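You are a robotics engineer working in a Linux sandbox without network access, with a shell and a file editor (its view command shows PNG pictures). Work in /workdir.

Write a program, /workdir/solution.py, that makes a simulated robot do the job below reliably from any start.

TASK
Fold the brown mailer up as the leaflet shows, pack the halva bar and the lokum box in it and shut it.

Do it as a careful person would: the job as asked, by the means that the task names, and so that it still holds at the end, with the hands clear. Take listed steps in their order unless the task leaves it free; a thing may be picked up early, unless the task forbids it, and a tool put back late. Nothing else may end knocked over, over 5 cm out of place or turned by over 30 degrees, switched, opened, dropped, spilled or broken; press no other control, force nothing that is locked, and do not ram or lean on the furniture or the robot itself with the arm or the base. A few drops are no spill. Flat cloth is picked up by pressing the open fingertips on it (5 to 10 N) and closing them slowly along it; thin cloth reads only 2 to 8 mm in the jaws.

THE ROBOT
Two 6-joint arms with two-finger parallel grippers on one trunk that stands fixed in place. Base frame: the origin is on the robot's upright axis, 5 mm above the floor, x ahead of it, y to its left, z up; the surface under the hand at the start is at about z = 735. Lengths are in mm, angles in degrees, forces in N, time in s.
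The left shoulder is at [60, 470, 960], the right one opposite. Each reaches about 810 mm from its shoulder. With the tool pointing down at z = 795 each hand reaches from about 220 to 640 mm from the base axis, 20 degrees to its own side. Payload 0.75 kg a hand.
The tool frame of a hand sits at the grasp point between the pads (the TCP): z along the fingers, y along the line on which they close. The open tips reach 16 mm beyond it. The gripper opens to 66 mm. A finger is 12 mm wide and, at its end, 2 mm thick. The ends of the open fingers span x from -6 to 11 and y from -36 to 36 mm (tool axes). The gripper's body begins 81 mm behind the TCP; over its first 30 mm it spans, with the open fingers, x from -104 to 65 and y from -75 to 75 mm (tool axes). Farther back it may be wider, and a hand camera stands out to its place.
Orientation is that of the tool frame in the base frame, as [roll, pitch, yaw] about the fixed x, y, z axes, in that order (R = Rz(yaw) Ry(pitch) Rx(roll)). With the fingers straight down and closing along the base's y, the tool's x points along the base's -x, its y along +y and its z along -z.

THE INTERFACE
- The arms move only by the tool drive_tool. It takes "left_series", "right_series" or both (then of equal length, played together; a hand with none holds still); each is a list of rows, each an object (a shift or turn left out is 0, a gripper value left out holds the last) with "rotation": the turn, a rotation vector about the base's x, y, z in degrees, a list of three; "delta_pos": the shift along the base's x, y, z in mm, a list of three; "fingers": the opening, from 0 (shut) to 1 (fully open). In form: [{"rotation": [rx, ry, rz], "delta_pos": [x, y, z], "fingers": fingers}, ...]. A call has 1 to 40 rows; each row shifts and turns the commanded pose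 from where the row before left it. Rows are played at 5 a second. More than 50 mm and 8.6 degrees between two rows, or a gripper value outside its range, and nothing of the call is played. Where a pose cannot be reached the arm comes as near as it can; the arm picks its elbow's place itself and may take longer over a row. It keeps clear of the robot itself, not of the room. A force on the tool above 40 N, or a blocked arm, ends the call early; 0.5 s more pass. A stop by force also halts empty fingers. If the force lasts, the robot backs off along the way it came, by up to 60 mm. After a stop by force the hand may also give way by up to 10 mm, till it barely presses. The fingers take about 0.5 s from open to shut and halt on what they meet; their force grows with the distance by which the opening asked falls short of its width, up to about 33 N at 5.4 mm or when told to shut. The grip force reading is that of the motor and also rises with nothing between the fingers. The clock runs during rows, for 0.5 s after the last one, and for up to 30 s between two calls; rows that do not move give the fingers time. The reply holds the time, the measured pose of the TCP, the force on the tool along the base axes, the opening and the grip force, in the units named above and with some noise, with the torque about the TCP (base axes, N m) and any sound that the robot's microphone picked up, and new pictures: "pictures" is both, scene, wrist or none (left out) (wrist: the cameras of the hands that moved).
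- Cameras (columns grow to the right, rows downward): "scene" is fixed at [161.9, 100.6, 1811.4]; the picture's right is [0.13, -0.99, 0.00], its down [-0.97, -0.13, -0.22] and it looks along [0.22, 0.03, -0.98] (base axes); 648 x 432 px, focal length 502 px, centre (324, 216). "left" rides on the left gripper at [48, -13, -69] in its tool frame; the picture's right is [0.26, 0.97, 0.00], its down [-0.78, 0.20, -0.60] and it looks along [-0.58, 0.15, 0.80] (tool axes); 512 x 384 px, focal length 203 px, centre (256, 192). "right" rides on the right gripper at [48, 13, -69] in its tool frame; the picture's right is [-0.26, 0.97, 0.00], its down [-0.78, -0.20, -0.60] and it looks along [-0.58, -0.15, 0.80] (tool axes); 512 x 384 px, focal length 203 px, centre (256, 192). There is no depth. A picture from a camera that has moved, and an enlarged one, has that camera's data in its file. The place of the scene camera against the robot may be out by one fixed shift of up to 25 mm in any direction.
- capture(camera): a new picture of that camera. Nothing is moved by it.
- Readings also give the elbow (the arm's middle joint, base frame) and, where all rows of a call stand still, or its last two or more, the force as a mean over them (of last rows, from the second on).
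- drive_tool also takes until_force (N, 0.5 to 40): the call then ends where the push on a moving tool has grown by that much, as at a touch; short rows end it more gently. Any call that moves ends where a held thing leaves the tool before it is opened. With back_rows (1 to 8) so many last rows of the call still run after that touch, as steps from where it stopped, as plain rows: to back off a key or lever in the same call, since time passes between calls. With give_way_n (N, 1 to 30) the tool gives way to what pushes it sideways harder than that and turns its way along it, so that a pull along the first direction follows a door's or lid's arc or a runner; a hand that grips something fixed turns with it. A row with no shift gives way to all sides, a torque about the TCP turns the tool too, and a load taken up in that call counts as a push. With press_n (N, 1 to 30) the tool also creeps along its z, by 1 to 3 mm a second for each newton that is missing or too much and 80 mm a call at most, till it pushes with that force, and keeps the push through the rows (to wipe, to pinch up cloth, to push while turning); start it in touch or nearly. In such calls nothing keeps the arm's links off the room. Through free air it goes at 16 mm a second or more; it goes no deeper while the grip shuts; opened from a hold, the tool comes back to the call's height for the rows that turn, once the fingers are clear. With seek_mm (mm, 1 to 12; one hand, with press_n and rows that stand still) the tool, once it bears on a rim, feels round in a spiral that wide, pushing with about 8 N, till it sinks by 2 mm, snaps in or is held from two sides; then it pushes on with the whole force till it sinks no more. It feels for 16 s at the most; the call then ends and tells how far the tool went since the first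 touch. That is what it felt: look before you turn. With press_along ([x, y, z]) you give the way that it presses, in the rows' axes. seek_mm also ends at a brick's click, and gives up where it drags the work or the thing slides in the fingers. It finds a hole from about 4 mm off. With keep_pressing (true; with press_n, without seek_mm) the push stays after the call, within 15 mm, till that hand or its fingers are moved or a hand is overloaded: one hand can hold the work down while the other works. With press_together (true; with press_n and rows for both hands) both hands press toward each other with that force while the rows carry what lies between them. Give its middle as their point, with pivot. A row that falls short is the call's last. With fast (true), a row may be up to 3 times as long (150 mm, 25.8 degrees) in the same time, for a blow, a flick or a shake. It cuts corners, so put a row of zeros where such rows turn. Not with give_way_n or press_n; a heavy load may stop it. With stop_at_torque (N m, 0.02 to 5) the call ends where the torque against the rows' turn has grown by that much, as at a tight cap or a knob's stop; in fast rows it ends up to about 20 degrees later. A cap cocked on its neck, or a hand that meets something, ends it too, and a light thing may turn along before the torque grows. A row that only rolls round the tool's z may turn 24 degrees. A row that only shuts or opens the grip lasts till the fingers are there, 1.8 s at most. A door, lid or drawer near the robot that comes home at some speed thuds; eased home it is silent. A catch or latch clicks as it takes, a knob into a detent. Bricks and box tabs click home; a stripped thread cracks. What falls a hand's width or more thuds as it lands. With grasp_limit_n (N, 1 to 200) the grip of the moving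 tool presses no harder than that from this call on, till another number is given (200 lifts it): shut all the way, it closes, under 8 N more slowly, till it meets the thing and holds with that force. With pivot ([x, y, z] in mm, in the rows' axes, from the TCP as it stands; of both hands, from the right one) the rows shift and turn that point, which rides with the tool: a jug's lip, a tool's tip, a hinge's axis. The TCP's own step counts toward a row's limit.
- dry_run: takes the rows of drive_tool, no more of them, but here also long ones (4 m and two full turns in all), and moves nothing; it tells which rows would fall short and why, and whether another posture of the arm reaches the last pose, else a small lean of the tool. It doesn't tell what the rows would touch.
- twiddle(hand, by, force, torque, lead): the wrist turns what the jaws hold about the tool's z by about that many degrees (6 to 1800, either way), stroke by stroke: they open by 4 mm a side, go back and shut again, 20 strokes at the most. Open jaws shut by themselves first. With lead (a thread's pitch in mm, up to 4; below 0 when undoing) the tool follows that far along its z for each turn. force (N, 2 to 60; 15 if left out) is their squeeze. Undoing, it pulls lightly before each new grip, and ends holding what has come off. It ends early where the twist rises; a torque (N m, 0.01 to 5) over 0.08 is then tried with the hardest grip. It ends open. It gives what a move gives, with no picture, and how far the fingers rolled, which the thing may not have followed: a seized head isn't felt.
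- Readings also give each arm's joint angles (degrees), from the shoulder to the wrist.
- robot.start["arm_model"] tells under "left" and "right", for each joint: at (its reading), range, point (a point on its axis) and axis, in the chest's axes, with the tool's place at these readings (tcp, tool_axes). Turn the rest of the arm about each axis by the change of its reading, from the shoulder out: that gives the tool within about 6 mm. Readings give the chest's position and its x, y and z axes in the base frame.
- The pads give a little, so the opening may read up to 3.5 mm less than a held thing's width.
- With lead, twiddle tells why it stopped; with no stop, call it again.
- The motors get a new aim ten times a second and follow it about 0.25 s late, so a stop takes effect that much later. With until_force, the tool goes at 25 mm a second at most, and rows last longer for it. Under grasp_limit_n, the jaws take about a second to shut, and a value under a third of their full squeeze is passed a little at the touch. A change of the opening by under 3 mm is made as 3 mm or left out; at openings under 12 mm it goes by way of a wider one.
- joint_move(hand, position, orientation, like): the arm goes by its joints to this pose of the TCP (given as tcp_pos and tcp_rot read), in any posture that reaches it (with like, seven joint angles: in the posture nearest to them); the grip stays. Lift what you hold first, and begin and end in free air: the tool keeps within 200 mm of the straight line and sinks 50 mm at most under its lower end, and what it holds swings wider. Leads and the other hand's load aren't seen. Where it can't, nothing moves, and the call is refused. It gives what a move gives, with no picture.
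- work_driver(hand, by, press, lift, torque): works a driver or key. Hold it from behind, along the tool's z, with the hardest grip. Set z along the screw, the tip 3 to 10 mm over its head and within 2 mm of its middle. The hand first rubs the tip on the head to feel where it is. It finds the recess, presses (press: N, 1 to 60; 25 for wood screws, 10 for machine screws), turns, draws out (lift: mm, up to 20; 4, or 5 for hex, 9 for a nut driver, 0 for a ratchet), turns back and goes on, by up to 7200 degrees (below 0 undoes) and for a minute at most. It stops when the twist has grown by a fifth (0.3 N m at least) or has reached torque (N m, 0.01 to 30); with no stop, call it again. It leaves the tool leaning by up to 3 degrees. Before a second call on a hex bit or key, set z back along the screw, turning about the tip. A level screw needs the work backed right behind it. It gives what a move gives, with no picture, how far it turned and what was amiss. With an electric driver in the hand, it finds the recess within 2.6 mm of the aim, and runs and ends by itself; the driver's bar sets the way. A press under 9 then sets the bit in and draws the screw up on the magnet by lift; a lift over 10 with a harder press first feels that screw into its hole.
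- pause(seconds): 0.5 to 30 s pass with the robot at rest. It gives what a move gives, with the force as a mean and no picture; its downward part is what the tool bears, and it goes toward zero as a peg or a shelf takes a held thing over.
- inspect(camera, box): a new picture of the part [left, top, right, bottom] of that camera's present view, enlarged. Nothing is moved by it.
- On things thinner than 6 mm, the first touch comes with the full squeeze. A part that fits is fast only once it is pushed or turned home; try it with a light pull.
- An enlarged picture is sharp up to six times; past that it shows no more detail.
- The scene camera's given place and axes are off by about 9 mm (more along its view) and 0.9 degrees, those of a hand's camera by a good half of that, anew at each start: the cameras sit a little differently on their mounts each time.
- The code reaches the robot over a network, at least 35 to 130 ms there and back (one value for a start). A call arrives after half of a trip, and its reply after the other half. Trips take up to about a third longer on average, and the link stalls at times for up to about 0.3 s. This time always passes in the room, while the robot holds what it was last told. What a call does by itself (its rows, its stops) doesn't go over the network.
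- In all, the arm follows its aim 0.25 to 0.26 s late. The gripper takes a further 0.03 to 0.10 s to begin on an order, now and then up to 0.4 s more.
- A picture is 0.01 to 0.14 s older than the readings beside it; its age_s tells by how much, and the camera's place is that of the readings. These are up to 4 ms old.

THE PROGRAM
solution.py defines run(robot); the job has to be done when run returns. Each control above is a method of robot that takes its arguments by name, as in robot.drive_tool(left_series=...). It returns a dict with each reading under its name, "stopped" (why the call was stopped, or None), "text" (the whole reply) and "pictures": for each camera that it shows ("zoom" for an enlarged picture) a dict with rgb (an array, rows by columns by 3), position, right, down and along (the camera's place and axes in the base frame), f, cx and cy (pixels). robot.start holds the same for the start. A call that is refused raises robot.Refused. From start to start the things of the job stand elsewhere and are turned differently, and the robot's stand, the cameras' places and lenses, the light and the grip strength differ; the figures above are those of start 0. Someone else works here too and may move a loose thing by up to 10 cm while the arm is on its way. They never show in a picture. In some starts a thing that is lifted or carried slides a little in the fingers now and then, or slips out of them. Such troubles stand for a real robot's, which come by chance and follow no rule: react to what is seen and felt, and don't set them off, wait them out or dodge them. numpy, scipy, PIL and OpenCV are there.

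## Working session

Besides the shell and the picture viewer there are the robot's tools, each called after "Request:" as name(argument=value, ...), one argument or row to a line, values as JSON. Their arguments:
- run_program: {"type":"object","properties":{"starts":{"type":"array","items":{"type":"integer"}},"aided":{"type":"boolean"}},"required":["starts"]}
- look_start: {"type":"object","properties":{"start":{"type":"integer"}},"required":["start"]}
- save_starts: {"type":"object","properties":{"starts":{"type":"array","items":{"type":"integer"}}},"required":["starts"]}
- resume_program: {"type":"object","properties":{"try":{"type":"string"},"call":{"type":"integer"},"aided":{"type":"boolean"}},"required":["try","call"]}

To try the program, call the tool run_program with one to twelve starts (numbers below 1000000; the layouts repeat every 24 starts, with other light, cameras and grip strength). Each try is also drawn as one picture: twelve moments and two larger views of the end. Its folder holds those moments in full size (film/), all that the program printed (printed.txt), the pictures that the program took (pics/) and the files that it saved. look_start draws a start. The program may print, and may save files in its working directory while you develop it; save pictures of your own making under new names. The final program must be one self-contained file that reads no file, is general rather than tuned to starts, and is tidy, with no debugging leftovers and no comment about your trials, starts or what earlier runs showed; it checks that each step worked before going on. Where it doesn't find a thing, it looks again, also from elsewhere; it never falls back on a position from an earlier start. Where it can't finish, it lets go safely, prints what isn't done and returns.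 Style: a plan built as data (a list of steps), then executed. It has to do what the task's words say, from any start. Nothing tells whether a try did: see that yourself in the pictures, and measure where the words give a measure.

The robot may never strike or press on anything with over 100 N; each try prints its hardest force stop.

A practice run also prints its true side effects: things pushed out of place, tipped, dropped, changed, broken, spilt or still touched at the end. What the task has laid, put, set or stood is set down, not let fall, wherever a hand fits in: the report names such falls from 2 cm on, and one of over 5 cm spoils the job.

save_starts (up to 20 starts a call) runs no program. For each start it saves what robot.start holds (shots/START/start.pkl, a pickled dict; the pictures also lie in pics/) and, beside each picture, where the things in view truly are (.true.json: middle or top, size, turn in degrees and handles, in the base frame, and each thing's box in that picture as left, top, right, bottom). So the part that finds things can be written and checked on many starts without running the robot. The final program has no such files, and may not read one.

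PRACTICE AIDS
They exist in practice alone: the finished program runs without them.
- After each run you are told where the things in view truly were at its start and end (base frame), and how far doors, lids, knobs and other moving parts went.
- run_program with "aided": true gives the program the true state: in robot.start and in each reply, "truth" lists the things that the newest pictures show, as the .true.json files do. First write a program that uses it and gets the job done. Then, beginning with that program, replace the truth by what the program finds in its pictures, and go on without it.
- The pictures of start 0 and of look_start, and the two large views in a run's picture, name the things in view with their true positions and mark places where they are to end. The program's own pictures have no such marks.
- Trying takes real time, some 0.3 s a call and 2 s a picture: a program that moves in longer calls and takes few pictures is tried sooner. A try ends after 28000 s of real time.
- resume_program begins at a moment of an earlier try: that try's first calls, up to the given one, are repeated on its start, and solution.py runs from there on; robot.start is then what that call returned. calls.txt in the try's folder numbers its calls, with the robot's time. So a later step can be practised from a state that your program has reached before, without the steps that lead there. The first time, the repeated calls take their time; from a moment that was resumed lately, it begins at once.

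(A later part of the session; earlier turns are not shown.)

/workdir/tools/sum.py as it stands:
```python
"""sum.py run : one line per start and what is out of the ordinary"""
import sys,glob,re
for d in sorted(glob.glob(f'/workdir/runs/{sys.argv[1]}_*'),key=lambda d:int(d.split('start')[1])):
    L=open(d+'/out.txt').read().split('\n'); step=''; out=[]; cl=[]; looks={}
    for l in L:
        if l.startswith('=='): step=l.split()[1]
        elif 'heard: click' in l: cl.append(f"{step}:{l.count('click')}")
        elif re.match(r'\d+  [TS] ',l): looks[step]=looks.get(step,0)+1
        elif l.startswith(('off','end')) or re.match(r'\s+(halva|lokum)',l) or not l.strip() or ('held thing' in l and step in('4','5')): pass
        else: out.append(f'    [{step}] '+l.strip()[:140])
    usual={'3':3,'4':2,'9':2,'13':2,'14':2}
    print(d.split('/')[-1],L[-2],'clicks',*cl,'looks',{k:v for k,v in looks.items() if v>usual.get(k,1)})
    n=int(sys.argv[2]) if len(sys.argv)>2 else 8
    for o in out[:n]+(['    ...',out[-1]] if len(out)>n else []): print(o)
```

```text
truly, parts that move: brown mailer left back ear turns from 90 (shut) to 0 (open) degrees: 0 at the start, 0 to 143.6 on the way, 89.5 at the end; brown mailer left inner wall turns from 90 (shut) to 0 (open) degrees: 0 at the start, -0.3 to 110.1 on the way, 95.4 at the end; brown mailer left wall top turns from 90 (shut) to 0 (open) degrees: 0 at the start, -0.6 to 99.3 on the way, 83.9 at the end; brown mailer left outer wall turns from 90 (shut) to 0 (open) degrees: -0 at the start, -0.3 to 90.4 on the way, 89.6 at the end; brown mailer left lid wing turns from 90 (shut) to 0 (open) degrees: 0 at the start, 0 to 156 on the way, 92.9 at the end; brown mailer left front ear turns from 90 (shut) to 0 (open) degrees: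 -0 at the start, -20.5 to 148.2 on the way, 89.5 at the end; brown mailer back wall turns from 90 (shut) to 0 (open) degrees: -0 at the start, -0 to 127.1 on the way, 90.8 at the end; brown mailer right outer wall turns from 90 (shut) to 0 (open) degrees: -0 at the start, -0 to 90.4 on the way, 89.6 at the end

start 123: the program ran to its end; ended at 982 s after 430 calls; force stops 0; side effects: none; picture: runs/096_start123/film.png
truly, at the start (base frame, mm): brown mailer middle [310.0, 43.0, 744.0], turned -81.0 degrees; halva bar middle [455.0, 352.0, 751.0], turned 133.0 degrees; brown mailer inside top [314.0, 44.0, 745.0], turned -81.0 degrees; lokum box middle [572.0, -127.0, 752.0], turned 166.0 degrees; brown mailer left outer wall middle [289.0, 170.0, 744.0], turned to -0.0 degrees (shut 90.0, open 0.0); brown mailer left wall top middle [283.0, 204.0, 744.0], turned to 0.0 degrees (shut 90.0, open 0.0); brown mailer right outer wall middle [331.0, -84.0, 744.0], turned to -0.0 degrees (shut 90.0, open 0.0); brown mailer right front ear middle [243.0, -91.0, 744.0], turned to -0.0 degrees (shut 90.0, open 0.0); brown mailer left inner wall middle [277.0, 237.0, 744.0], turned to 0.0 degrees (shut 90.0, open 0.0); brown mailer left back ear middle [377.0, 177.0, 744.0], turned to 0.0 degrees (shut 90.0, open 0.0); brown mailer right wall top middle [337.0, -117.0, 744.0], turned to 0.0 degrees (shut 90.0, open 0.0); brown mailer front wall middle [222.0, 29.0, 744.0], turned to 0.0 degrees (shut 90.0, open 0.0); brown mailer left front ear middle [203.0, 148.0, 744.0], turned to -0.0 degrees (shut 90.0, open 0.0); brown mailer right inner wall middle [342.0, -150.0, 744.0], turned to 0.0 degrees (shut 90.0, open 0.0); brown mailer right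 back ear middle [417.0, -62.0, 744.0], turned to 0.0 degrees (shut 90.0, open 0.0); brown mailer back wall middle [398.0, 58.0, 744.0], turned to -0.0 degrees (shut 90.0, open 0.0)
truly, at the end (base frame, mm): brown mailer right wall top middle [357.0, -131.0, 805.0], turned to 89.0 degrees (shut 90.0, open 0.0); brown mailer left wall top middle [354.0, 59.0, 805.0], turned to 87.1 degrees (shut 90.0, open 0.0); brown mailer right outer wall middle [357.0, -135.0, 774.0], turned to 89.5 degrees (shut 90.0, open 0.0); brown mailer left outer wall middle [354.0, 62.0, 774.0], turned to 89.6 degrees (shut 90.0, open 0.0); brown mailer right inner wall middle [357.0, -128.0, 775.0], turned to 90.3 degrees (shut 90.0, open 0.0); brown mailer right lid wing middle [358.0, -122.0, 780.0], turned to 92.6 degrees (shut 90.0, open 0.0); brown mailer left inner wall middle [354.0, 55.0, 775.0], turned to 92.2 degrees (shut 90.0, open 0.0); brown mailer left lid wing middle [355.0, 50.0, 780.0], turned to 91.8 degrees (shut 90.0, open 0.0); brown mailer lid middle [356.0, -36.0, 802.0], turned to 91.5 degrees (shut 90.0, open 0.0); brown mailer front wall middle [296.0, -37.0, 774.0], turned to 89.3 degrees (shut 90.0, open 0.0); brown mailer tuck flap middle [299.0, -37.0, 773.0], turned to 88.1 degrees (shut 90.0, open 0.0); brown mailer back wall middle [414.0, -35.0, 774.0], turned to 90.8 degrees (shut 90.0, open 0.0)
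truly, parts that move: brown mailer left outer wall turns from 90 (shut) to 0 (open) degrees: -0 at the start, -0.1 to 90.5 on the way, 89.6 at the end; brown mailer left wall top turns from 90 (shut) to 0 (open) degrees: 0 at the start, -0.2 to 99.3 on the way, 87.1 at the end; brown mailer right outer wall turns from 90 (shut) to 0 (open) degrees: -0 at the start, -0 to 90.4 on the way, 89.5 at the end; brown mailer right front ear turns from 90 (shut) to 0 (open) degrees: -0 at the start, -20.7 to 149.5 on the way, 89.5 at the end; brown mailer left inner wall turns from 90 (shut) to 0 (open) degrees: 0 at the start, -0.1 to 109.1 on the way, 92.2 at the end; brown mailer left back ear turns from 90 (shut) to 0 (open) degrees: 0 at the start, -0.1 to 145.8 on the way, 89.5 at the end; brown mailer right wall top turns from 90 (shut) to 0 (open) degrees: 0 at the start, 0 to 99.5 on the way, 89 at the end; brown mailer front wall turns from 90 (shut) to 0 (open) degrees: 0 at the start, 0 to 145.4 on the way, 89.3 at the end

start 124: the program ran to its end; ended at 955 s after 425 calls; force stops 0; side effects: none; picture: runs/096_start124/film.png
truly, at the start (base frame, mm): brown mailer middle [285.0, 64.0, 735.0], turned -66.0 degrees; halva bar middle [450.0, 333.0, 742.0], turned -173.0 degrees; brown mailer inside top [289.0, 66.0, 736.0], turned -66.0 degrees; lokum box middle [468.0, -207.0, 743.0], turned 153.0 degrees; brown mailer right outer wall middle [337.0, -54.0, 735.0], turned to -0.0 degrees (shut 90.0, open 0.0); brown mailer right wall top middle [350.0, -85.0, 735.0], turned to 0.0 degrees (shut 90.0, open 0.0); brown mailer right back ear middle [414.0, -11.0, 735.0], turned to 0.0 degrees (shut 90.0, open 0.0); brown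 mailer right inner wall middle [364.0, -115.0, 735.0], turned to 0.0 degrees (shut 90.0, open 0.0); brown mailer right front ear middle [253.0, -82.0, 735.0], turned to -0.0 degrees (shut 90.0, open 0.0); brown mailer back wall middle [367.0, 100.0, 735.0], turned to -0.0 degrees (shut 90.0, open 0.0); brown mailer front wall middle [203.0, 29.0, 735.0], turned to 0.0 degrees (shut 90.0, open 0.0); brown mailer right lid wing middle [493.0, 35.0, 735.0], turned to 0.0 degrees (shut 90.0, open 0.0); brown mailer left back ear middle [318.0, 211.0, 735.0], turned to 0.0 degrees (shut 90.0, open 0.0); brown mailer left lid wing middle [405.0, 236.0, 735.0], turned to 0.0 degrees (shut 90.0, open 0.0); brown mailer left wall top middle [220.0, 214.0, 735.0], turned to 0.0 degrees (shut 90.0, open 0.0); brown mailer left outer wall middle [234.0, 183.0, 735.0], turned to -0.0 degrees (shut 90.0, open 0.0)
truly, at the end (base frame, mm): brown mailer middle [347.0, -36.0, 735.0], turned -90.0 degrees; brown mailer right wall top middle [347.0, -131.0, 796.0], turned to 84.0 degrees (shut 90.0, open 0.0); brown mailer left wall top middle [346.0, 60.0, 796.0], turned to 84.8 degrees (shut 90.0, open 0.0); brown mailer right outer wall middle [347.0, -134.0, 766.0], turned to 89.6 degrees (shut 90.0, open 0.0); brown mailer right front ear middle [314.0, -131.0, 765.0], turned to 89.5 degrees (shut 90.0, open 0.0); brown mailer left outer wall middle [346.0, 63.0, 766.0], turned to 89.6 degrees (shut 90.0, open 0.0); brown mailer right inner wall middle [347.0, -127.0, 767.0], turned to 95.2 degrees (shut 90.0, open 0.0); brown mailer right lid wing middle [347.0, -122.0, 771.0], turned to 92.3 degrees (shut 90.0, open 0.0); brown mailer left inner wall middle [346.0, 56.0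, 767.0], turned to 94.5 degrees (shut 90.0, open 0.0); brown mailer left lid wing middle [347.0, 51.0, 771.0], turned to 91.3 degrees (shut 90.0, open 0.0); brown mailer lid middle [347.0, -36.0, 794.0], turned to 91.3 degrees (shut 90.0, open 0.0); brown mailer front wall middle [287.0, -36.0, 765.0], turned to 89.3 degrees (shut 90.0, open 0.0); brown mailer tuck flap middle [290.0, -36.0, 764.0], turned to 88.3 degrees (shut 90.0, open 0.0); brown mailer back wall middle [405.0, -35.0, 766.0], turned to 91.0 degrees (shut 90.0, open 0.0)
truly, parts that move: brown mailer right outer wall turns from 90 (shut) to 0 (open) degrees: -0 at the start, -0 to 90.4 on the way, 89.6 at the end; brown mailer right wall top turns from 90 (shut) to 0 (open) degrees: 0 at the start, 0 to 99.5 on the way, 84 at the end; brown mailer right back ear turns from 90 (shut) to 0 (open) degrees: 0 at the start, -0.1 to 146 on the way, 89.5 at the end; brown mailer right inner wall turns from 90 (shut) to 0 (open) degrees: 0 at the start, 0 to 108.7 on the way, 95.2 at the end; brown mailer right front ear turns from 90 (shut) to 0 (open) degrees: -0 at the start, -21.9 to 148.3 on the way, 89.5 at the end; brown mailer back wall turns from 90 (shut) to 0 (open) degrees: -0 at the start, -0.1 to 125.7 on the way, 91 at the end; brown mailer front wall turns from 90 (shut) to 0 (open) degrees: 0 at the start, 0 to 145.9 on the way, 89.3 at the end; brown mailer right lid wing turns from 90 (shut) to 0 (open) degrees: 0 at the start, 0 to 155 on the way, 92.3 at the end

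start 125: the program ran to its end; ended at 963 s after 487 calls; force stops 0; side effects: none; picture: runs/096_start125/film.png
truly, at the start (base frame, mm): brown mailer middle [339.0, -117.0, 734.0], turned -117.0 degrees; halva bar middle [584.0, 223.0, 741.0], turned -60.0 degrees; brown mailer inside top [343.0, -118.0, 735.0], turned -117.0 degrees; lokum box middle [501.0, -375.0, 742.0], turned 172.0 degrees; brown mailer right lid wing middle [448.0, -295.0, 734.0], turned to 0.0 degrees (shut 90.0, open 0.0); brown mailer right back ear middle [362.0, -265.0, 734.0], turned to 0.0 degrees (shut 90.0, open 0.0); brown mailer lid middle [497.0, -198.0, 734.0], turned to -0.0 degrees (shut 90.0, open 0.0); brown mailer left front ear middle [316.0, 31.0, 734.0], turned to -0.0 degrees (shut 90.0, open 0.0); brown mailer back wall middle [419.0, -157.0, 734.0], turned to -0.0 degrees (shut 90.0, open 0.0); brown mailer right outer wall middle [280.0, -231.0, 734.0], turned to -0.0 degrees (shut 90.0, open 0.0); brown mailer tuck flap middle [572.0, -236.0, 734.0], turned to -0.0 degrees (shut 90.0, open 0.0); brown mailer right wall top middle [265.0, -261.0, 734.0], turned to 0.0 degrees (shut 90.0, open 0.0); brown mailer right inner wall middle [250.0, -291.0, 734.0], turned to 0.0 degrees (shut 90.0, open 0.0); brown mailer left outer wall middle [398.0, -2.0, 734.0], turned to -0.0 degrees (shut 90.0, open 0.0); brown mailer left wall top middle [414.0, 28.0, 734.0], turned to 0.0 degrees (shut 90.0, open 0.0); brown mailer front wall middle [260.0, -76.0, 734.0], turned to 0.0 degrees (shut 90.0, open 0.0)
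truly, at the end (base frame, mm): brown mailer middle [375.0, -2.0, 734.0], turned -90.0 degrees; halva bar middle [368.0, -3.0, 744.0], turned -91.0 degrees; brown mailer inside top [379.0, -2.0, 735.0], turned -90.0 degrees; lokum box middle [365.0, -5.0, 763.0], turned 89.0 degrees; brown mailer left lid wing middle [433.0, 107.0, 853.0], turned to 0.5 degrees (shut 90.0, open 0.0); brown mailer right lid wing middle [433.0, -112.0, 853.0], turned to 0.1 degrees (shut 90.0, open 0.0); brown mailer left wall top middle [375.0, 93.0, 795.0], turned to 84.1 degrees (shut 90.0, open 0.0); brown mailer right wall top middle [375.0, -98.0, 795.0], turned to 81.5 degrees (shut 90.0, open 0.0); brown mailer left outer wall middle [375.0, 96.0, 765.0], turned to 89.6 degrees (shut 90.0, open 0.0); brown mailer left front ear middle [342.0, 93.0, 763.0], turned to 89.5 degrees (shut 90.0, open 0.0); brown mailer right outer wall middle [375.0, -101.0, 765.0], turned to 89.6 degrees (shut 90.0, open 0.0); brown mailer right front ear middle [342.0, -98.0, 763.0], turned to 89.5 degrees (shut 90.0, open 0.0); brown mailer left inner wall middle [375.0, 89.0, 766.0], turned to 95.2 degrees (shut 90.0, open 0.0); brown mailer right inner wall middle [375.0, -94.0, 766.0], turned to 97.8 degrees (shut 90.0, open 0.0); brown mailer tuck flap middle [432.0, -2.0, 937.0], turned to -2.7 degrees (shut 90.0, open 0.0); brown mailer lid middle [433.0, -2.0, 852.0], turned to 1.9 degrees (shut 90.0, open 0.0)
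truly, parts that move: brown mailer right lid wing turns from 90 (shut) to 0 (open) degrees: 0 at the start, 0 to 0.1 on the way, 0.1 at the end; brown mailer right back ear turns from 90 (shut) to 0 (open) degrees: 0 at the start, -0.8 to 144.3 on the way, 89.5 at the end; brown mailer lid turns from 90 (shut) to 0 (open) degrees: -0 at the start, -1 to 8.3 on the way, 1.9 at the end; brown mailer left front ear turns from 90 (shut) to 0 (open) degrees: -0 at the start, -19.9 to 146.6 on the way, 89.5 at the end; brown mailer back wall turns from 90 (shut) to 0 (open) degrees: -0 at the start, -0.6 to 129.5 on the way, 88.9 at the end; brown mailer right outer wall turns from 90 (shut) to 0 (open) degrees: -0 at the start, -0.2 to 90.4 on the way, 89.6 at the end; brown mailer tuck flap turns from 90 (shut) to 0 (open) degrees: -0 at the start, -28.3 to 56.8 on the way, -2.7 at the end; brown mailer right wall top turns from 90 (shut) to 0 (open) degrees: 0 at the start, -0.4 to 99.4 on the way, 81.5 at the end
FAILED 17 fold in the right wing

start 126: the program ran to its end; ended at 1106 s after 470 calls; force stops 0; side effects: none; picture: runs/096_start126/film.png
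truly, at the start (base frame, mm): brown mailer middle [291.0, -99.0, 742.0], turned -113.0 degrees; halva bar middle [448.0, 230.0, 750.0], turned 56.0 degrees; brown mailer inside top [295.0, -100.0, 744.0], turned -113.0 degrees; lokum box middle [271.0, -435.0, 750.0], turned 85.0 degrees; brown mailer right lid wing middle [413.0, -269.0, 742.0], turned to 0.0 degrees (shut 90.0, open 0.0); brown mailer left front ear middle [257.0, 47.0, 742.0], turned to -0.0 degrees (shut 90.0, open 0.0); brown mailer right back ear middle [325.0, -245.0, 742.0], turned to 0.0 degrees (shut 90.0, open 0.0); brown mailer left outer wall middle [341.0, 20.0, 742.0], turned to -0.0 degrees (shut 90.0, open 0.0); brown mailer left wall top middle [354.0, 51.0, 742.0], turned to 0.0 degrees (shut 90.0, open 0.0); brown mailer left inner wall middle [367.0, 82.0, 742.0], turned to 0.0 degrees (shut 90.0, open 0.0); brown mailer tuck flap middle [532.0, -200.0, 742.0], turned to -0.0 degrees (shut 90.0, open 0.0); brown mailer lid middle [454.0, -168.0, 742.0], turned to -0.0 degrees (shut 90.0, open 0.0); brown mailer front wall middle [209.0, -64.0, 742.0], turned to 0.0 degrees (shut 90.0, open 0.0); brown mailer left back ear middle [419.0, -21.0, 742.0], turned to 0.0 degrees (shut 90.0, open 0.0); brown mailer right inner wall middle [215.0, -279.0, 742.0], turned to 0.0 degrees (shut 90.0, open 0.0); brown mailer right wall top middle [228.0, -249.0, 742.0], turned to 0.0 degrees (shut 90.0, open 0.0)
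truly, at the end (base frame, mm): brown mailer left wall top middle [371.0, 55.0, 804.0], turned to 83.4 degrees (shut 90.0, open 0.0); brown mailer right wall top middle [368.0, -135.0, 804.0], turned to 82.5 degrees (shut 90.0, open 0.0); brown mailer left outer wall middle [371.0, 59.0, 773.0], turned to 89.6 degrees (shut 90.0, open 0.0); brown mailer left inner wall middle [371.0, 51.0, 774.0], turned to 95.9 degrees (shut 90.0, open 0.0); brown mailer right outer wall middle [368.0, -139.0, 773.0], turned to 89.6 degrees (shut 90.0, open 0.0); brown mailer left lid wing middle [371.0, 47.0, 779.0], turned to 90.6 degrees (shut 90.0, open 0.0); brown mailer right front ear middle [334.0, -135.0, 772.0], turned to 89.5 degrees (shut 90.0, open 0.0); brown mailer right inner wall middle [368.0, -131.0, 774.0], turned to 96.8 degrees (shut 90.0, open 0.0); brown mailer right lid wing middle [368.0, -126.0, 779.0], turned to 92.6 degrees (shut 90.0, open 0.0); brown mailer lid middle [370.0, -40.0, 801.0], turned to 91.3 degrees (shut 90.0, open 0.0); brown mailer front wall middle [310.0, -39.0, 773.0], turned to 89.3 degrees (shut 90.0, open 0.0); brown mailer tuck flap middle [313.0, -39.0, 772.0], turned to 88.2 degrees (shut 90.0, open 0.0); brown mailer back wall middle [428.0, -41.0, 773.0], turned to 91.0 degrees (shut 90.0, open 0.0)
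truly, parts that move: brown mailer right lid wing turns from 90 (shut) to 0 (open) degrees: 0 at the start, 0 to 155.5 on the way, 92.6 at the end; brown mailer left front ear turns from 90 (shut) to 0 (open) degrees: -0 at the start, -18.8 to 145.2 on the way, 89.5 at the end; brown mailer right back ear turns from 90 (shut) to 0 (open) degrees: 0 at the start, 0 to 146.7 on the way, 89.5 at the end; brown mailer left outer wall turns from 90 (shut) to 0 (open) degrees: -0 at the start, -0 to 90.4 on the way, 89.6 at the end; brown mailer left wall top turns from 90 (shut) to 0 (open) degrees: 0 at the start, 0 to 99.1 on the way, 83.4 at the end; brown mailer left inner wall turns from 90 (shut) to 0 (open) degrees: 0 at the start, 0 to 110.7 on the way, 95.9 at the end; brown mailer tuck flap turns from 90 (shut) to 0 (open) degrees: -0 at the start, -27.8 to 106.6 on the way, 88.2 at the end; brown mailer lid turns from 90 (shut) to 0 (open) degrees: -0 at the start, -3.5 to 91.3 on the way, 91.3 at the end

start 127: the program ran to its end; ended at 992 s after 436 calls; force stops 0; side effects: none; picture: runs/096_start127/film.png
truly, at the start (base frame, mm): brown mailer middle [323.0, 25.0, 741.0], turned -66.0 degrees; halva bar middle [430.0, 289.0, 748.0], turned 66.0 degrees; brown mailer inside top [326.0, 27.0, 742.0], turned -66.0 degrees; lokum box middle [589.0, -190.0, 749.0], turned -105.0 degrees; brown mailer left back ear middle [354.0, 172.0, 741.0], turned to 0.0 degrees (shut 90.0, open 0.0); brown mailer left outer wall middle [270.0, 143.0, 741.0], turned to -0.0 degrees (shut 90.0, open 0.0); brown mailer left wall top middle [256.0, 174.0, 741.0], turned to 0.0 degrees (shut 90.0, open 0.0); brown mailer left inner wall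 middle [242.0, 204.0, 741.0], turned to 0.0 degrees (shut 90.0, open 0.0); brown mailer left lid wing middle [441.0, 198.0, 741.0], turned to 0.0 degrees (shut 90.0, open 0.0); brown mailer back wall middle [405.0, 62.0, 741.0], turned to -0.0 degrees (shut 90.0, open 0.0); brown mailer left front ear middle [193.0, 100.0, 741.0], turned to -0.0 degrees (shut 90.0, open 0.0); brown mailer lid middle [485.0, 98.0, 741.0], turned to -0.0 degrees (shut 90.0, open 0.0); brown mailer front wall middle [241.0, -11.0, 741.0], turned to 0.0 degrees (shut 90.0, open 0.0); brown mailer tuck flap middle [562.0, 132.0, 741.0], turned to -0.0 degrees (shut 90.0, open 0.0); brown mailer right back ear middle [453.0, -49.0, 741.0], turned to 0.0 degrees (shut 90.0, open 0.0); brown mailer right outer wall middle [376.0, -93.0, 741.0], turned to -0.0 degrees (shut 90.0, open 0.0)
truly, at the end (base frame, mm): brown mailer middle [373.0, -32.0, 741.0], turned -94.0 degrees; brown mailer right wall top middle [366.0, -127.0, 802.0], turned to 82.9 degrees (shut 90.0, open 0.0); brown mailer left wall top middle [380.0, 63.0, 802.0], turned to 82.8 degrees (shut 90.0, open 0.0); brown mailer right outer wall middle [366.0, -130.0, 772.0], turned to 89.6 degrees (shut 90.0, open 0.0); brown mailer left front ear middle [347.0, 65.0, 770.0], turned to 89.5 degrees (shut 90.0, open 0.0); brown mailer right front ear middle [333.0, -125.0, 770.0], turned to 89.5 degrees (shut 90.0, open 0.0); brown mailer left outer wall middle [380.0, 66.0, 772.0], turned to 89.6 degrees (shut 90.0, open 0.0); brown mailer right inner wall middle [366.0, -123.0, 773.0], turned to 96.4 degrees (shut 90.0, open 0.0); brown mailer right lid wing middle [367.0, -118.0, 777.0], turned to 92.7 degrees (shut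 90.0, open 0.0); brown mailer left inner wall middle [379.0, 59.0, 773.0], turned to 96.5 degrees (shut 90.0, open 0.0); brown mailer left lid wing middle [380.0, 54.0, 777.0], turned to 91.2 degrees (shut 90.0, open 0.0); brown mailer lid middle [374.0, -32.0, 800.0], turned to 91.5 degrees (shut 90.0, open 0.0); brown mailer front wall middle [314.0, -28.0, 771.0], turned to 89.3 degrees (shut 90.0, open 0.0); brown mailer tuck flap middle [317.0, -28.0, 770.0], turned to 88.0 degrees (shut 90.0, open 0.0); brown mailer back wall middle [431.0, -36.0, 772.0], turned to 90.8 degrees (shut 90.0, open 0.0); leaflet middle [738.0, 201.0, 872.0], turned -88.0 degrees
truly, parts that move: brown mailer left back ear turns from 90 (shut) to 0 (open) degrees: 0 at the start, -0.2 to 145.7 on the way, 89.5 at the end; brown mailer left outer wall turns from 90 (shut) to 0 (open) degrees: -0 at the start, -0.3 to 90.6 on the way, 89.6 at the end; brown mailer left wall top turns from 90 (shut) to 0 (open) degrees: 0 at the start, -0.1 to 98.8 on the way, 82.8 at the end; brown mailer left inner wall turns from 90 (shut) to 0 (open) degrees: 0 at the start, 0 to 109.5 on the way, 96.5 at the end; brown mailer left lid wing turns from 90 (shut) to 0 (open) degrees: 0 at the start, 0 to 153.2 on the way, 91.2 at the end; brown mailer back wall turns from 90 (shut) to 0 (open) degrees: -0 at the start, -0 to 129.8 on the way, 90.8 at the end; brown mailer left front ear turns from 90 (shut) to 0 (open) degrees: -0 at the start, -16.2 to 146.4 on the way, 89.5 at the end; brown mailer lid turns from 90 (shut) to 0 (open) degrees: -0 at the start, -2.2 to 91.5 on the way, 91.5 at the end

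start 128: the program ran to its end; ended at 943 s after 416 calls; force stops 0; side effects: none; picture: runs/096_start128/film.png
truly, at the start (base frame, mm): brown mailer middle [344.0, 45.0, 736.0], turned -102.0 degrees; halva bar middle [400.0, 346.0, 744.0], turned 107.0 degrees; brown mailer inside top [347.0, 44.0, 738.0], turned -102.0 degrees; lokum box middle [578.0, -242.0, 744.0], turned 160.0 degrees; brown mailer left inner wall middle [385.0, 236.0, 736.0], turned to 0.0 degrees (shut 90.0, open 0.0); brown mailer left wall top middle [378.0, 204.0, 736.0], turned to 0.0 degrees (shut 90.0, open 0.0); brown mailer left outer wall middle [370.0, 171.0, 736.0], turned to -0.0 degrees (shut 90.0, open 0.0); brown mailer left back ear middle [455.0, 145.0, 736.0], turned to 0.0 degrees (shut 90.0, open 0.0); brown mailer left front ear middle [283.0, 182.0, 736.0], turned to -0.0 degrees (shut 90.0, open 0.0); brown mailer left lid wing middle [541.0, 115.0, 736.0], turned to 0.0 degrees (shut 90.0, open 0.0); brown mailer back wall middle [431.0, 26.0, 736.0], turned to -0.0 degrees (shut 90.0, open 0.0); brown mailer front wall middle [256.0, 63.0, 736.0], turned to 0.0 degrees (shut 90.0, open 0.0); brown mailer lid middle [517.0, 8.0, 736.0], turned to -0.0 degrees (shut 90.0, open 0.0); brown mailer tuck flap middle [599.0, -10.0, 736.0], turned to -0.0 degrees (shut 90.0, open 0.0); brown mailer right back ear middle [404.0, -92.0, 736.0], turned to 0.0 degrees (shut 90.0, open 0.0); brown mailer right outer wall middle [317.0, -81.0, 736.0], turned to -0.0 degrees (shut 90.0, open 0.0)
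truly, at the end (base frame, mm): brown mailer left wall top middle [379.0, 63.0, 798.0], turned to 85.2 degrees (shut 90.0, open 0.0); brown mailer right wall top middle [371.0, -127.0, 798.0], turned to 85.7 degrees (shut 90.0, open 0.0); brown mailer left outer wall middle [379.0, 66.0, 767.0], turned to 89.6 degrees (shut 90.0, open 0.0); brown mailer right outer wall middle [371.0, -130.0, 767.0], turned to 89.6 degrees (shut 90.0, open 0.0); brown mailer left inner wall middle [379.0, 59.0, 768.0], turned to 94.1 degrees (shut 90.0, open 0.0); brown mailer left lid wing middle [379.0, 54.0, 773.0], turned to 91.9 degrees (shut 90.0, open 0.0); brown mailer right inner wall middle [371.0, -123.0, 768.0], turned to 93.6 degrees (shut 90.0, open 0.0); brown mailer right lid wing middle [372.0, -118.0, 773.0], turned to 93.5 degrees (shut 90.0, open 0.0); brown mailer lid middle [376.0, -32.0, 795.0], turned to 91.5 degrees (shut 90.0, open 0.0); brown mailer front wall middle [316.0, -30.0, 767.0], turned to 89.3 degrees (shut 90.0, open 0.0); brown mailer tuck flap middle [319.0, -30.0, 766.0], turned to 88.0 degrees (shut 90.0, open 0.0); brown mailer back wall middle [433.0, -34.0, 767.0], turned to 90.8 degrees (shut 90.0, open 0.0)
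truly, parts that move: brown mailer left inner wall turns from 90 (shut) to 0 (open) degrees: 0 at the start, 0 to 108 on the way, 94.1 at the end; brown mailer left wall top turns from 90 (shut) to 0 (open) degrees: 0 at the start, 0 to 99.1 on the way, 85.2 at the end; brown mailer left outer wall turns from 90 (shut) to 0 (open) degrees: -0 at the start, -0 to 90.5 on the way, 89.6 at the end; brown mailer left back ear turns from 90 (shut) to 0 (open) degrees: 0 at the start, -0.2 to 145.1 on the way, 89.5 at the end; brown mailer left front ear turns from 90 (shut) to 0 (open) degrees: -0 at the start, -20.8 to 148.2 on the way, 89.5 at the end; brown mailer left lid wing turns from 90 (shut) to 0 (open) degrees: 0 at the start, 0 to 154.4 on the way, 91.9 at the end; brown mailer back wall turns from 90 (shut) to 0 (open) degrees: -0 at the start, -0 to 129.3 on the way, 90.8 at the end; brown mailer front wall turns from 90 (shut) to 0 (open) degrees: 0 at the start, 0 to 145.5 on the way, 89.3 at the end

start 129: the program ran to its end; ended at 1003 s after 436 calls; force stops 0; side effects: none; picture: runs/096_start129/film.png
truly, at the start (base frame, mm): brown mailer middle [308.0, -51.0, 738.0], turned -52.0 degrees; halva bar middle [256.0, 249.0, 745.0], turned 15.0 degrees; brown mailer inside top [311.0, -48.0, 739.0], turned -52.0 degrees; lokum box middle [442.0, -298.0, 746.0], turned 47.0 degrees; brown mailer right wall top middle [408.0, -180.0, 738.0], turned to 0.0 degrees (shut 90.0, open 0.0); brown mailer right outer wall middle [387.0, -153.0, 738.0], turned to -0.0 degrees (shut 90.0, open 0.0); brown mailer right inner wall middle [428.0, -206.0, 738.0], turned to 0.0 degrees (shut 90.0, open 0.0); brown mailer right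 front ear middle [312.0, -200.0, 738.0], turned to -0.0 degrees (shut 90.0, open 0.0); brown mailer right back ear middle [452.0, -93.0, 738.0], turned to 0.0 degrees (shut 90.0, open 0.0); brown mailer front wall middle [237.0, -105.0, 738.0], turned to 0.0 degrees (shut 90.0, open 0.0); brown mailer back wall middle [379.0, 4.0, 738.0], turned to -0.0 degrees (shut 90.0, open 0.0); brown mailer left back ear middle [304.0, 99.0, 738.0], turned to 0.0 degrees (shut 90.0, open 0.0); brown mailer right lid wing middle [516.0, -29.0, 738.0], turned to 0.0 degrees (shut 90.0, open 0.0); brown mailer left wall top middle [209.0, 78.0, 738.0], turned to 0.0 degrees (shut 90.0, open 0.0); brown mailer left outer wall middle [230.0, 52.0, 738.0], turned to -0.0 degrees (shut 90.0, open 0.0); brown mailer left inner wall middle [189.0, 105.0, 738.0], turned to 0.0 degrees (shut 90.0, open 0.0)
truly, at the end (base frame, mm): brown mailer middle [365.0, -35.0, 738.0], turned -93.0 degrees; brown mailer right wall top middle [360.0, -130.0, 799.0], turned to 84.2 degrees (shut 90.0, open 0.0); brown mailer left wall top middle [370.0, 60.0, 799.0], turned to 84.8 degrees (shut 90.0, open 0.0); brown mailer right outer wall middle [360.0, -134.0, 768.0], turned to 89.6 degrees (shut 90.0, open 0.0); brown mailer right front ear middle [327.0, -128.0, 767.0], turned to 89.5 degrees (shut 90.0, open 0.0); brown mailer right inner wall middle [360.0, -126.0, 769.0], turned to 95.1 degrees (shut 90.0, open 0.0); brown mailer right lid wing middle [361.0, -121.0, 774.0], turned to 91.7 degrees (shut 90.0, open 0.0); brown mailer left front ear middle [337.0, 62.0, 767.0], turned to 89.5 degrees (shut 90.0, open 0.0); brown mailer left outer wall middle [370.0, 63.0, 768.0], turned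 to 89.6 degrees (shut 90.0, open 0.0); brown mailer left inner wall middle [370.0, 56.0, 769.0], turned to 94.5 degrees (shut 90.0, open 0.0); brown mailer left lid wing middle [370.0, 51.0, 774.0], turned to 92.2 degrees (shut 90.0, open 0.0); brown mailer lid middle [365.0, -35.0, 796.0], turned to 91.2 degrees (shut 90.0, open 0.0); brown mailer front wall middle [306.0, -32.0, 768.0], turned to 89.3 degrees (shut 90.0, open 0.0); brown mailer tuck flap middle [309.0, -32.0, 767.0], turned to 88.3 degrees (shut 90.0, open 0.0); brown mailer back wall middle [423.0, -38.0, 768.0], turned to 91.1 degrees (shut 90.0, open 0.0); leaflet middle [755.0, 105.0, 869.0], turned -81.0 degrees
truly, parts that move: brown mailer right wall top turns from 90 (shut) to 0 (open) degrees: 0 at the start, -0.1 to 99.6 on the way, 84.2 at the end; brown mailer right outer wall turns from 90 (shut) to 0 (open) degrees: -0 at the start, -0 to 90.4 on the way, 89.6 at the end; brown mailer right inner wall turns from 90 (shut) to 0 (open) degrees: 0 at the start, 0 to 109.1 on the way, 95.1 at the end; brown mailer right front ear turns from 90 (shut) to 0 (open) degrees: -0 at the start, -21.7 to 148.1 on the way, 89.5 at the end; brown mailer right back ear turns from 90 (shut) to 0 (open) degrees: 0 at the start, -0.2 to 147.6 on the way, 89.5 at the end; brown mailer front wall turns from 90 (shut) to 0 (open) degrees: 0 at the start, 0 to 145.8 on the way, 89.3 at the end; brown mailer back wall turns from 90 (shut) to 0 (open) degrees: -0 at the start, -0 to 130.2 on the way, 91.1 at the end; brown mailer left back ear turns from 90 (shut) to 0 (open) degrees: 0 at the start, -0.5 to 146.1 on the way, 89.5 at the end

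start 130: the program ran to its end; ended at 324 s after 176 calls; force stops 0; side effects: none; picture: runs/096_start130/film.png
truly, at the start (base frame, mm): brown mailer middle [340.0, 82.0, 746.0], turned -35.0 degrees; halva bar middle [287.0, 400.0, 754.0], turned 12.0 degrees; brown mailer inside top [342.0, 85.0, 748.0], turned -35.0 degrees; lokum box middle [521.0, -185.0, 754.0], turned 170.0 degrees; brown mailer left lid wing middle [351.0, 291.0, 746.0], turned to 0.0 degrees (shut 90.0, open 0.0); brown mailer lid middle [441.0, 228.0, 746.0], turned to -0.0 degrees (shut 90.0, open 0.0); brown mailer left back ear middle [290.0, 223.0, 746.0], turned to 0.0 degrees (shut 90.0, open 0.0); brown mailer back wall middle [391.0, 155.0, 746.0], turned to -0.0 degrees (shut 90.0, open 0.0); brown mailer tuck flap middle [489.0, 297.0, 746.0], turned to -0.0 degrees (shut 90.0, open 0.0); brown mailer left outer wall middle [234.0, 155.0, 746.0], turned to -0.0 degrees (shut 90.0, open 0.0); brown mailer right lid wing middle [531.0, 166.0, 746.0], turned to 0.0 degrees (shut 90.0, open 0.0); brown mailer left wall top middle [206.0, 175.0, 746.0], turned to 0.0 degrees (shut 90.0, open 0.0); brown mailer right back ear middle [490.0, 85.0, 746.0], turned to 0.0 degrees (shut 90.0, open 0.0); brown mailer left inner wall middle [179.0, 194.0, 746.0], turned to 0.0 degrees (shut 90.0, open 0.0); brown mailer front wall middle [289.0, 8.0, 746.0], turned to 0.0 degrees (shut 90.0, open 0.0); brown mailer right front ear middle [389.0, -60.0, 746.0], turned to -0.0 degrees (shut 90.0, open 0.0)
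truly, at the end (base frame, mm): brown mailer middle [331.0, 10.0, 747.0], turned -22.0 degrees; halva bar middle [305.0, 491.0, 754.0], turned 169.0 degrees; brown mailer inside top [332.0, 13.0, 748.0], turned -22.0 degrees; lokum box middle [515.0, -324.0, 754.0], turned -180.0 degrees; brown mailer right front ear middle [411.0, -116.0, 756.0], turned to 0.1 degrees (shut 90.0, open 0.0); brown mailer front wall middle [298.0, -72.0, 756.0], turned to 18.8 degrees (shut 90.0, open 0.0); brown mailer tuck flap middle [428.0, 250.0, 758.0], turned to 24.8 degrees (shut 90.0, open 0.0); brown mailer left lid wing middle [296.0, 216.0, 746.0], turned to 0.2 degrees (shut 90.0, open 0.0); brown mailer right outer wall middle [450.0, -39.0, 747.0], turned to 0.0 degrees (shut 90.0, open 0.0); brown mailer right wall top middle [482.0, -51.0, 747.0], turned to -0.0 degrees (shut 90.0, open 0.0); brown mailer left front ear middle [186.0, -25.0, 756.0], turned to 0.0 degrees (shut 90.0, open 0.0); brown mailer lid middle [397.0, 174.0, 746.0], turned to 0.3 degrees (shut 90.0, open 0.0); brown mailer right inner wall middle [513.0, -64.0, 747.0], turned to 0.0 degrees (shut 90.0, open 0.0); brown mailer left back ear middle [252.0, 137.0, 747.0], turned to 0.0 degrees (shut 90.0, open 0.0); brown mailer right back ear middle [476.0, 46.0, 747.0], turned to -0.0 degrees (shut 90.0, open 0.0); brown mailer left outer wall middle [211.0, 58.0, 747.0], turned to 0.0 degrees (shut 90.0, open 0.0)
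truly, parts that move: brown mailer left lid wing turns from 90 (shut) to 0 (open) degrees: 0 at the start, 0 to 0.2 on the way, 0.2 at the end; brown mailer lid turns from 90 (shut) to 0 (open) degrees: -0 at the start, -0 to 0.3 on the way, 0.3 at the end; brown mailer left back ear turns from 90 (shut) to 0 (open) degrees: 0 at the start, 0 to 0 on the way, 0 at the end; brown mailer back wall turns from 90 (shut) to 0 (open) degrees: -0 at the start, -1 to -0 on the way, -0.4 at the end; brown mailer tuck flap turns from 90 (shut) to 0 (open) degrees: -0 at the start, -0 to 56.3 on the way, 24.8 at the end; brown mailer left outer wall turns from 90 (shut) to 0 (open) degrees: -0 at the start, -0 to 0.1 on the way, 0 at the end; brown mailer right lid wing turns from 90 (shut) to 0 (open) degrees: 0 at the start, 0 to 0 on the way, 0 at the end; brown mailer left wall top turns from 90 (shut) to 0 (open) degrees: 0 at the start, 0 to 0 on the way, -0 at the end
FAILED 6 fold up the front wall

start 131: the program ran to its end; ended at 950 s after 415 calls; force stops 0; side effects: none; picture: runs/096_start131/film.png
truly, at the start (base frame, mm): brown mailer middle [426.0, -46.0, 745.0], turned -116.0 degrees; halva bar middle [385.0, 363.0, 753.0], turned 59.0 degrees; brown mailer inside top [430.0, -48.0, 747.0], turned -116.0 degrees; lokum box middle [426.0, -339.0, 753.0], turned -10.0 degrees; brown mailer right front ear middle [294.0, -116.0, 745.0], turned to -0.0 degrees (shut 90.0, open 0.0); brown mailer right outer wall middle [369.0, -162.0, 745.0], turned to -0.0 degrees (shut 90.0, open 0.0); brown mailer right wall top middle [354.0, -192.0, 745.0], turned to 0.0 degrees (shut 90.0, open 0.0); brown mailer left front ear middle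 [400.0, 101.0, 745.0], turned to -0.0 degrees (shut 90.0, open 0.0); brown mailer right inner wall middle [340.0, -222.0, 745.0], turned to 0.0 degrees (shut 90.0, open 0.0); brown mailer front wall middle [346.0, -7.0, 745.0], turned to 0.0 degrees (shut 90.0, open 0.0); brown mailer right back ear middle [452.0, -194.0, 745.0], turned to 0.0 degrees (shut 90.0, open 0.0); brown mailer left outer wall middle [483.0, 70.0, 745.0], turned to -0.0 degrees (shut 90.0, open 0.0); brown mailer left wall top middle [498.0, 100.0, 745.0], turned to 0.0 degrees (shut 90.0, open 0.0); brown mailer left inner wall middle [512.0, 130.0, 745.0], turned to 0.0 degrees (shut 90.0, open 0.0); brown mailer back wall middle [507.0, -86.0, 745.0], turned to -0.0 degrees (shut 90.0, open 0.0); brown mailer right lid wing middle [538.0, -223.0, 745.0], turned to 0.0 degrees (shut 90.0, open 0.0)
truly, at the end (base frame, mm): brown mailer middle [361.0, -36.0, 745.0], turned -91.0 degrees; brown mailer right wall top middle [360.0, -131.0, 807.0], turned to 83.1 degrees (shut 90.0, open 0.0); brown mailer left wall top middle [362.0, 59.0, 806.0], turned to 84.5 degrees (shut 90.0, open 0.0); brown mailer right outer wall middle [360.0, -134.0, 776.0], turned to 89.6 degrees (shut 90.0, open 0.0); brown mailer left outer wall middle [362.0, 63.0, 776.0], turned to 89.6 degrees (shut 90.0, open 0.0); brown mailer right front ear middle [327.0, -130.0, 775.0], turned to 89.5 degrees (shut 90.0, open 0.0); brown mailer left front ear middle [329.0, 60.0, 775.0], turned to 89.5 degrees (shut 90.0, open 0.0); brown mailer right inner wall middle [360.0, -127.0, 777.0], turned to 96.2 degrees (shut 90.0, open 0.0); brown mailer right lid wing middle [361.0, -122.0, 781.0], turned to 91.9 degrees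 (shut 90.0, open 0.0); brown mailer left inner wall middle [362.0, 56.0, 777.0], turned to 94.8 degrees (shut 90.0, open 0.0); brown mailer left lid wing middle [363.0, 50.0, 781.0], turned to 91.9 degrees (shut 90.0, open 0.0); brown mailer lid middle [362.0, -36.0, 804.0], turned to 91.3 degrees (shut 90.0, open 0.0); brown mailer front wall middle [302.0, -35.0, 775.0], turned to 89.3 degrees (shut 90.0, open 0.0); brown mailer tuck flap middle [305.0, -35.0, 774.0], turned to 88.3 degrees (shut 90.0, open 0.0); brown mailer back wall middle [420.0, -36.0, 776.0], turned to 91.0 degrees (shut 90.0, open 0.0)
truly, parts that move: brown mailer right front ear turns from 90 (shut) to 0 (open) degrees: -0 at the start, -20.9 to 146.9 on the way, 89.5 at the end; brown mailer right outer wall turns from 90 (shut) to 0 (open) degrees: -0 at the start, -0.1 to 90.4 on the way, 89.6 at the end; brown mailer right wall top turns from 90 (shut) to 0 (open) degrees: 0 at the start, -0.8 to 99.5 on the way, 83.1 at the end; brown mailer left front ear turns from 90 (shut) to 0 (open) degrees: -0 at the start, -20.9 to 149.1 on the way, 89.5 at the end; brown mailer right inner wall turns from 90 (shut) to 0 (open) degrees: 0 at the start, -0.4 to 109.8 on the way, 96.2 at the end; brown mailer front wall turns from 90 (shut) to 0 (open) degrees: 0 at the start, 0 to 145.5 on the way, 89.3 at the end; brown mailer right back ear turns from 90 (shut) to 0 (open) degrees: 0 at the start, -0.5 to 143.7 on the way, 89.5 at the end; brown mailer left outer wall turns from 90 (shut) to 0 (open) degrees: -0 at the start, -0 to 90.4 on the way, 89.6 at the end
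```

```bash
cd /workdir && python3 tools/sum.py 096
```

```text
096_start120 end 448 1032.1 clicks 13:2 14:2 looks {'2': 2, '4': 3}
    [2] make room beside the lokum box: the lokum box has been moved
096_start121 end 488 1127.8 clicks 13:2 14:2 looks {'5': 2, '15': 2}
    [15] pack the halva bar: the halva bar has been moved
096_start122 end 437 993.3 clicks 13:2 14:2 looks {'14': 3, '15': 2}
    [15] pack the halva bar: the halva bar has been moved
096_start123 end 430 981.9 clicks 13:2 14:2 looks {}
096_start124 end 425 955.0 clicks 13:2 14:2 looks {}
096_start125 end 487 962.8 clicks 13:2 14:2 looks {'15': 2, '17': 15}
    [14] ! 300 stopped in row 3 (right hand): the held thing left the tool; the commanded pose is now the measured one
    [15] pack the halva bar: the halva bar has been moved
    [17] fold in the right wing: the mailer does not stay in its place
    [17] fold in the right wing: the mailer does not stay in its place
    [17] fold in the right wing: the mailer does not stay in its place
    [17] FAILED 17 fold in the right wing
096_start126 end 470 1106.2 clicks 13:2 14:2 looks {'4': 3}
096_start127 end 436 991.9 clicks 13:2 14:2 looks {'4': 3}
096_start128 end 416 943.1 clicks 13:2 14:2 looks {'15': 2}
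    [15] ! 297 stopped in row 12 (left hand): the held thing left the tool; the commanded pose is now the measured one
    [15] pack the halva bar: stopped in row 12 (left hand): the held thing left the tool; the commanded pose is now the measured one
096_start129 end 436 1002.5 clicks 13:2 14:2 looks {'15': 2}
    [13] ! 259 left hand out of reach, approached as far as the arm can: row 1 (row 1: the arm can't take that pose from this posture; short by 0.0 m
    [15] ! 321 stopped in row 20 (left hand): the held thing left the tool; the commanded pose is now the measured one
    [15] pack the halva bar: stopped in row 20 (left hand): the held thing left the tool; the commanded pose is now the measured one
096_start130 end 176 323.3 clicks looks {'6': 3}
    [6] fold up the front wall: the jaws have not got the card
    [6] fold up the front wall: the jaws have not got the card
    [6] fold up the front wall: the jaws have not got the card
    [6] FAILED 6 fold up the front wall
096_start131 end 415 949.4 clicks 13:2 14:2 looks {}
```

```bash
cd /workdir && grep -A60 '^== 17' runs/096_start125/moves.txt | cut -c1-190 | head -50; grep -v '^ ' runs/096_start125/out.txt | cut -c1-120 | sed -n 18,50p
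```

```text
== 17 fold in the right wing (call 376, 804.0 s)
377 l [-121.5    3.8   43.9] e[-0.4  3.8  3.3] F[-3.8 -5.1  4.3] w65.9 r [119.2   4.2  45. ] e[-1.9  4.2  4.5] F[ 3.6 -4.4  4.9] w65.6
378 l [-109.7    0.4   32.8] e[0.3 0.4 0.8] F[-4.3 -5.9  3.3] w65.9 r [110.2   0.3  31.2] e[ 0.2  0.3 -0.8] F[ 3.3 -2.5  5. ] w65.6
379 l [-144.1  -38.3   29.2] e[ 0.6 -2.2 -2.8] F[ 3.5  4.8 -6.7] w65.9 r [ 89.5 -16.   28. ] e[ 1.3 -2.4 -4. ] F[-4.   3.5 -6.4] w65.6
380 l [-238.9  -46.3  161.9] e[ 0.3 -1.  -0.1] F[ 2.4  5.9 -4. ] w65.9 r [182.6  -5.3 161.1] e[-0.2 -0.9 -0.9] F[-3.5  6.  -5.4] w65.6
381 l [-256.7  -16.3  184.2] e[-1.7  0.7  0.7] F[-1.1  0.  -3.9] w65.9 r [256.4 -16.  184. ] e[1.4 1.  0.5] F[ 1.4  0.7 -5. ] w65.6
381
382
384  S [377  -2 736 -90] 
track time 0.7
385 l [-120.5    2.1   43.6] e[0.6 2.1 3.1] F[-3.6 -4.6  4.5] w65.9 r [119.9   1.7  44.6] e[-1.2  1.7  4. ] F[ 3.4 -5.   4.7] w65.6
386 l [-109.3   -0.    32. ] e[ 0.7 -0.   0. ] F[-3.6 -5.3  4.7] w65.9 r [109.2   0.1  32.6] e[-0.8  0.1  0.6] F[ 4.4 -3.8  4.6] w65.6
387 l [-118.   -25.7   28.3] e[ 0.8  0.1 -3.7] F[ 3.7  4.9 -7. ] w65.9 r [115.6 -26.6  27.8] e[ 0.4 -2.8 -4.2] F[-3.3  5.8 -7.5] w65.6
388 l [-213.8  -29.9  162.1] e[-0.1 -3.2  0.1] F[ 2.8  5.7 -5.1] w65.9 r [210.2 -23.9 161.5] e[-0.  -1.  -0.5] F[-3.8  5.9 -4.9] w65.6
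389 l [-255.8  -14.9  183.4] e[-0.8  2.1 -0.1] F[-1.1  0.6 -5.6] w65.9 r [256.7 -15.2 183.2] e[ 1.7  1.8 -0.3] F[ 2.5  0.2 -4.6] w65.6
389
390
392  S [377  -2 736 -90] 
track time 0.5
393 l [-119.9    1.1   44.8] e[1.2 1.1 4.3] F[-3.4 -6.6  5.3] w65.9 r [118.8   1.3  45.4] e[-2.3  1.3  4.9] F[ 4.2 -4.8  3.9] w65.6
394 l [-110.2   -0.4   31.3] e[-0.2 -0.4 -0.7] F[-3.9 -5.1  4.1] w65.9 r [109.6   0.3  32.6] e[-0.4  0.3  0.6] F[ 3.4 -4.6  4.4] w65.6
395 l [-119.   -26.2   28.3] e[-0.6 -1.1 -3.7] F[ 3.7  5.1 -7.3] w65.9 r [115.5 -28.6  28.2] e[-0.1 -4.3 -3.8] F[-4.2  4.5 -6.3] w65.6
396 l [-212.6  -28.3  159.9] e[ 0.8 -2.7 -2.1] F[ 2.2  3.7 -4.6] w65.9 r [210.8 -23.2 160.9] e[ 0.2  0.7 -1.1] F[-2.1  6.1 -4.8] w65.6
397 l [-255.4  -14.1  184. ] e[-0.4  2.9  0.5] F[-0.7 -0.1 -6. ] w65.9 r [255.9 -14.4 184.2] e[0.9 2.6 0.7] F[ 0.8 -0.3 -5. ] w65.6
397
398
400  S [377   0 736 -90] 
track time 0.5
401 l [-121.3    2.    45.2] e[-0.2  2.   4.6] F[-3.7 -4.4  4.9] w65.9 r [120.8   2.7  44.3] e[-0.3  2.7  3.7] F[ 2.8 -4.4  4.2] w65.6
402 l [-109.7   -0.2   32.1] e[ 0.3 -0.2  0.1] F[-3.5 -4.9  5.3] w65.9 r [108.3  -0.8  32.9] e[-1.7 -0.8  0.9] F[ 4.2 -4.2  4.1] w65.6
403 l [-116.7  -27.5   29.4] e[ 0.3 -2.8 -2.6] F[ 3.5  5.3 -7.4] w65.9 r [115.7 -28.9  27.6] e[-1.3 -4.2 -4.4] F[-3.6  5.1 -7.3] w65.6
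404 l [-211.7  -25.2  161. ] e[ 0.3 -0.5 -1. ] F[ 2.1  5.9 -4.7] w65.9 r [212.8 -24.9 162.6] e[ 0.8 -0.2  0.6] F[-3.1  6.9 -3.8] w65.6
405 l [-255.8  -16.5  184.6] e[-0.8  0.5  1.1] F[-0.4  3.3 -3.3] w65.9 r [256.3 -15.1 183.9] e[1.3 1.9 0.4] F[ 0.8 -0.  -5.7] w65.6
405
406
408  S [377   0 736 -90] 
track time 0.5
fold in the right wing: the mailer does not stay in its place
409 l [-256.   -40.1  184.6] e[0.  0.1 0. ] F[ 1.7  4.5 -1.5] w65.9
410 r [255.7 -39.8 185.5] e[-0.4  1.1  1.6] F[ 0.   0.9 -2.7] w65.6
410
410
411
413  S [376   1 736 -90] 
track time 1.1
414 l [-121.1    3.3   43.5] e[-0.   3.3  3. ] F[-3.7 -5.   5.3] w65.9 r [121.7   2.6  42.3] e[0.6 2.6 1.8] F[ 4.1 -4.6  5.9] w65.6
415 l [-110.1   -0.4   32.1] e[-0.1 -0.4  0.1] F[-3.3 -4.1  5.2] w65.9 r [109.4   0.3  32.3] e[-0.6  0.3  0.3] F[ 3.4 -3.3  5.2] w65.6
416 l [-116.9  -25.6   29.3] e[-0.5 -2.  -2.7] F[ 3.4  5.2 -6.4] w65.9 r [117.5 -27.3  27.3] e[-0.1 -2.8 -4.7] F[-2.9  4.2 -7.3] w65.6
417 l [-211.6  -24.7  161.5] e[-0.2 -1.5 -0.5] F[ 2.9  5.  -3.4] w65.9 r [213.1 -26.5 161.9] e[ 0.5 -1.7 -0.1] F[-3.5  5.7 -5.3] w65.6
418 l [-255.8  -16.8  183.4] e[-0.8  0.2 -0.1] F[-1.5  0.1 -5.7] w65.9 r [256.5 -15.2 185.5] e[1.5 1.8 2. ] F[ 1.5  0.2 -5.1] w65.6
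164  S [ 345  -32  736 -171] back=50 flap=-3
== 8 fold up the back wall (call 164, 327.2 s)
174  S [ 344  -34  736 -171] back=74
== 9 fold in the left ears (call 174, 357.6 s)
181  S [351  -2 736 -90] back=64
199  S [351  -2 736 -90] front=82 back=71 LfEa=88 LbEa=86
== 10 fold in the right ears (call 199, 435.7 s)
217  S [352  -3 736 -90] RfEa=93 RbEa=87
== 11 fold up the right outer wall (call 217, 499.1 s)
233  S [360  36 736 -89] front=88 ROu=43
== 12 fold up the left outer wall (call 233, 539.2 s)
250  S [362 -35 736 -91] LOu=43
== 13 lock the left inner wall (call 250, 580.3 s)
256  S [361 -36 736 -91] back=82
285  S [371 -32 736 -95] back=88 LbEa=90 LOu=90 LTo=85 LIn=95
== 14 lock the right inner wall (call 285, 641.0 s)
292  S [371 -32 736 -95] 
321  S [372 -32 736 -96] ROu=90 RTo=85 RIn=95
== 15 pack the halva bar (call 321, 705.1 s)
pack the halva bar: the halva bar has been moved
334  S [372 -33 736 -96] 
356  S [372 -30 736 -96] 
== 16 pack the lokum box (call 356, 765.6 s)
376  S [374 -30 736 -96] 
== 17 fold in the right wing (call 376, 804.0 s)
384  S [377  -2 736 -90] 
392  S [377  -2 736 -90] 
400  S [377   0 736 -90] 
408  S [377   0 736 -90] 
fold in the right wing: the mailer does not stay in its place
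413  S [376   1 736 -90] 
421  S [377   1 736 -90] 
429  S [377   1 736 -90] 
```

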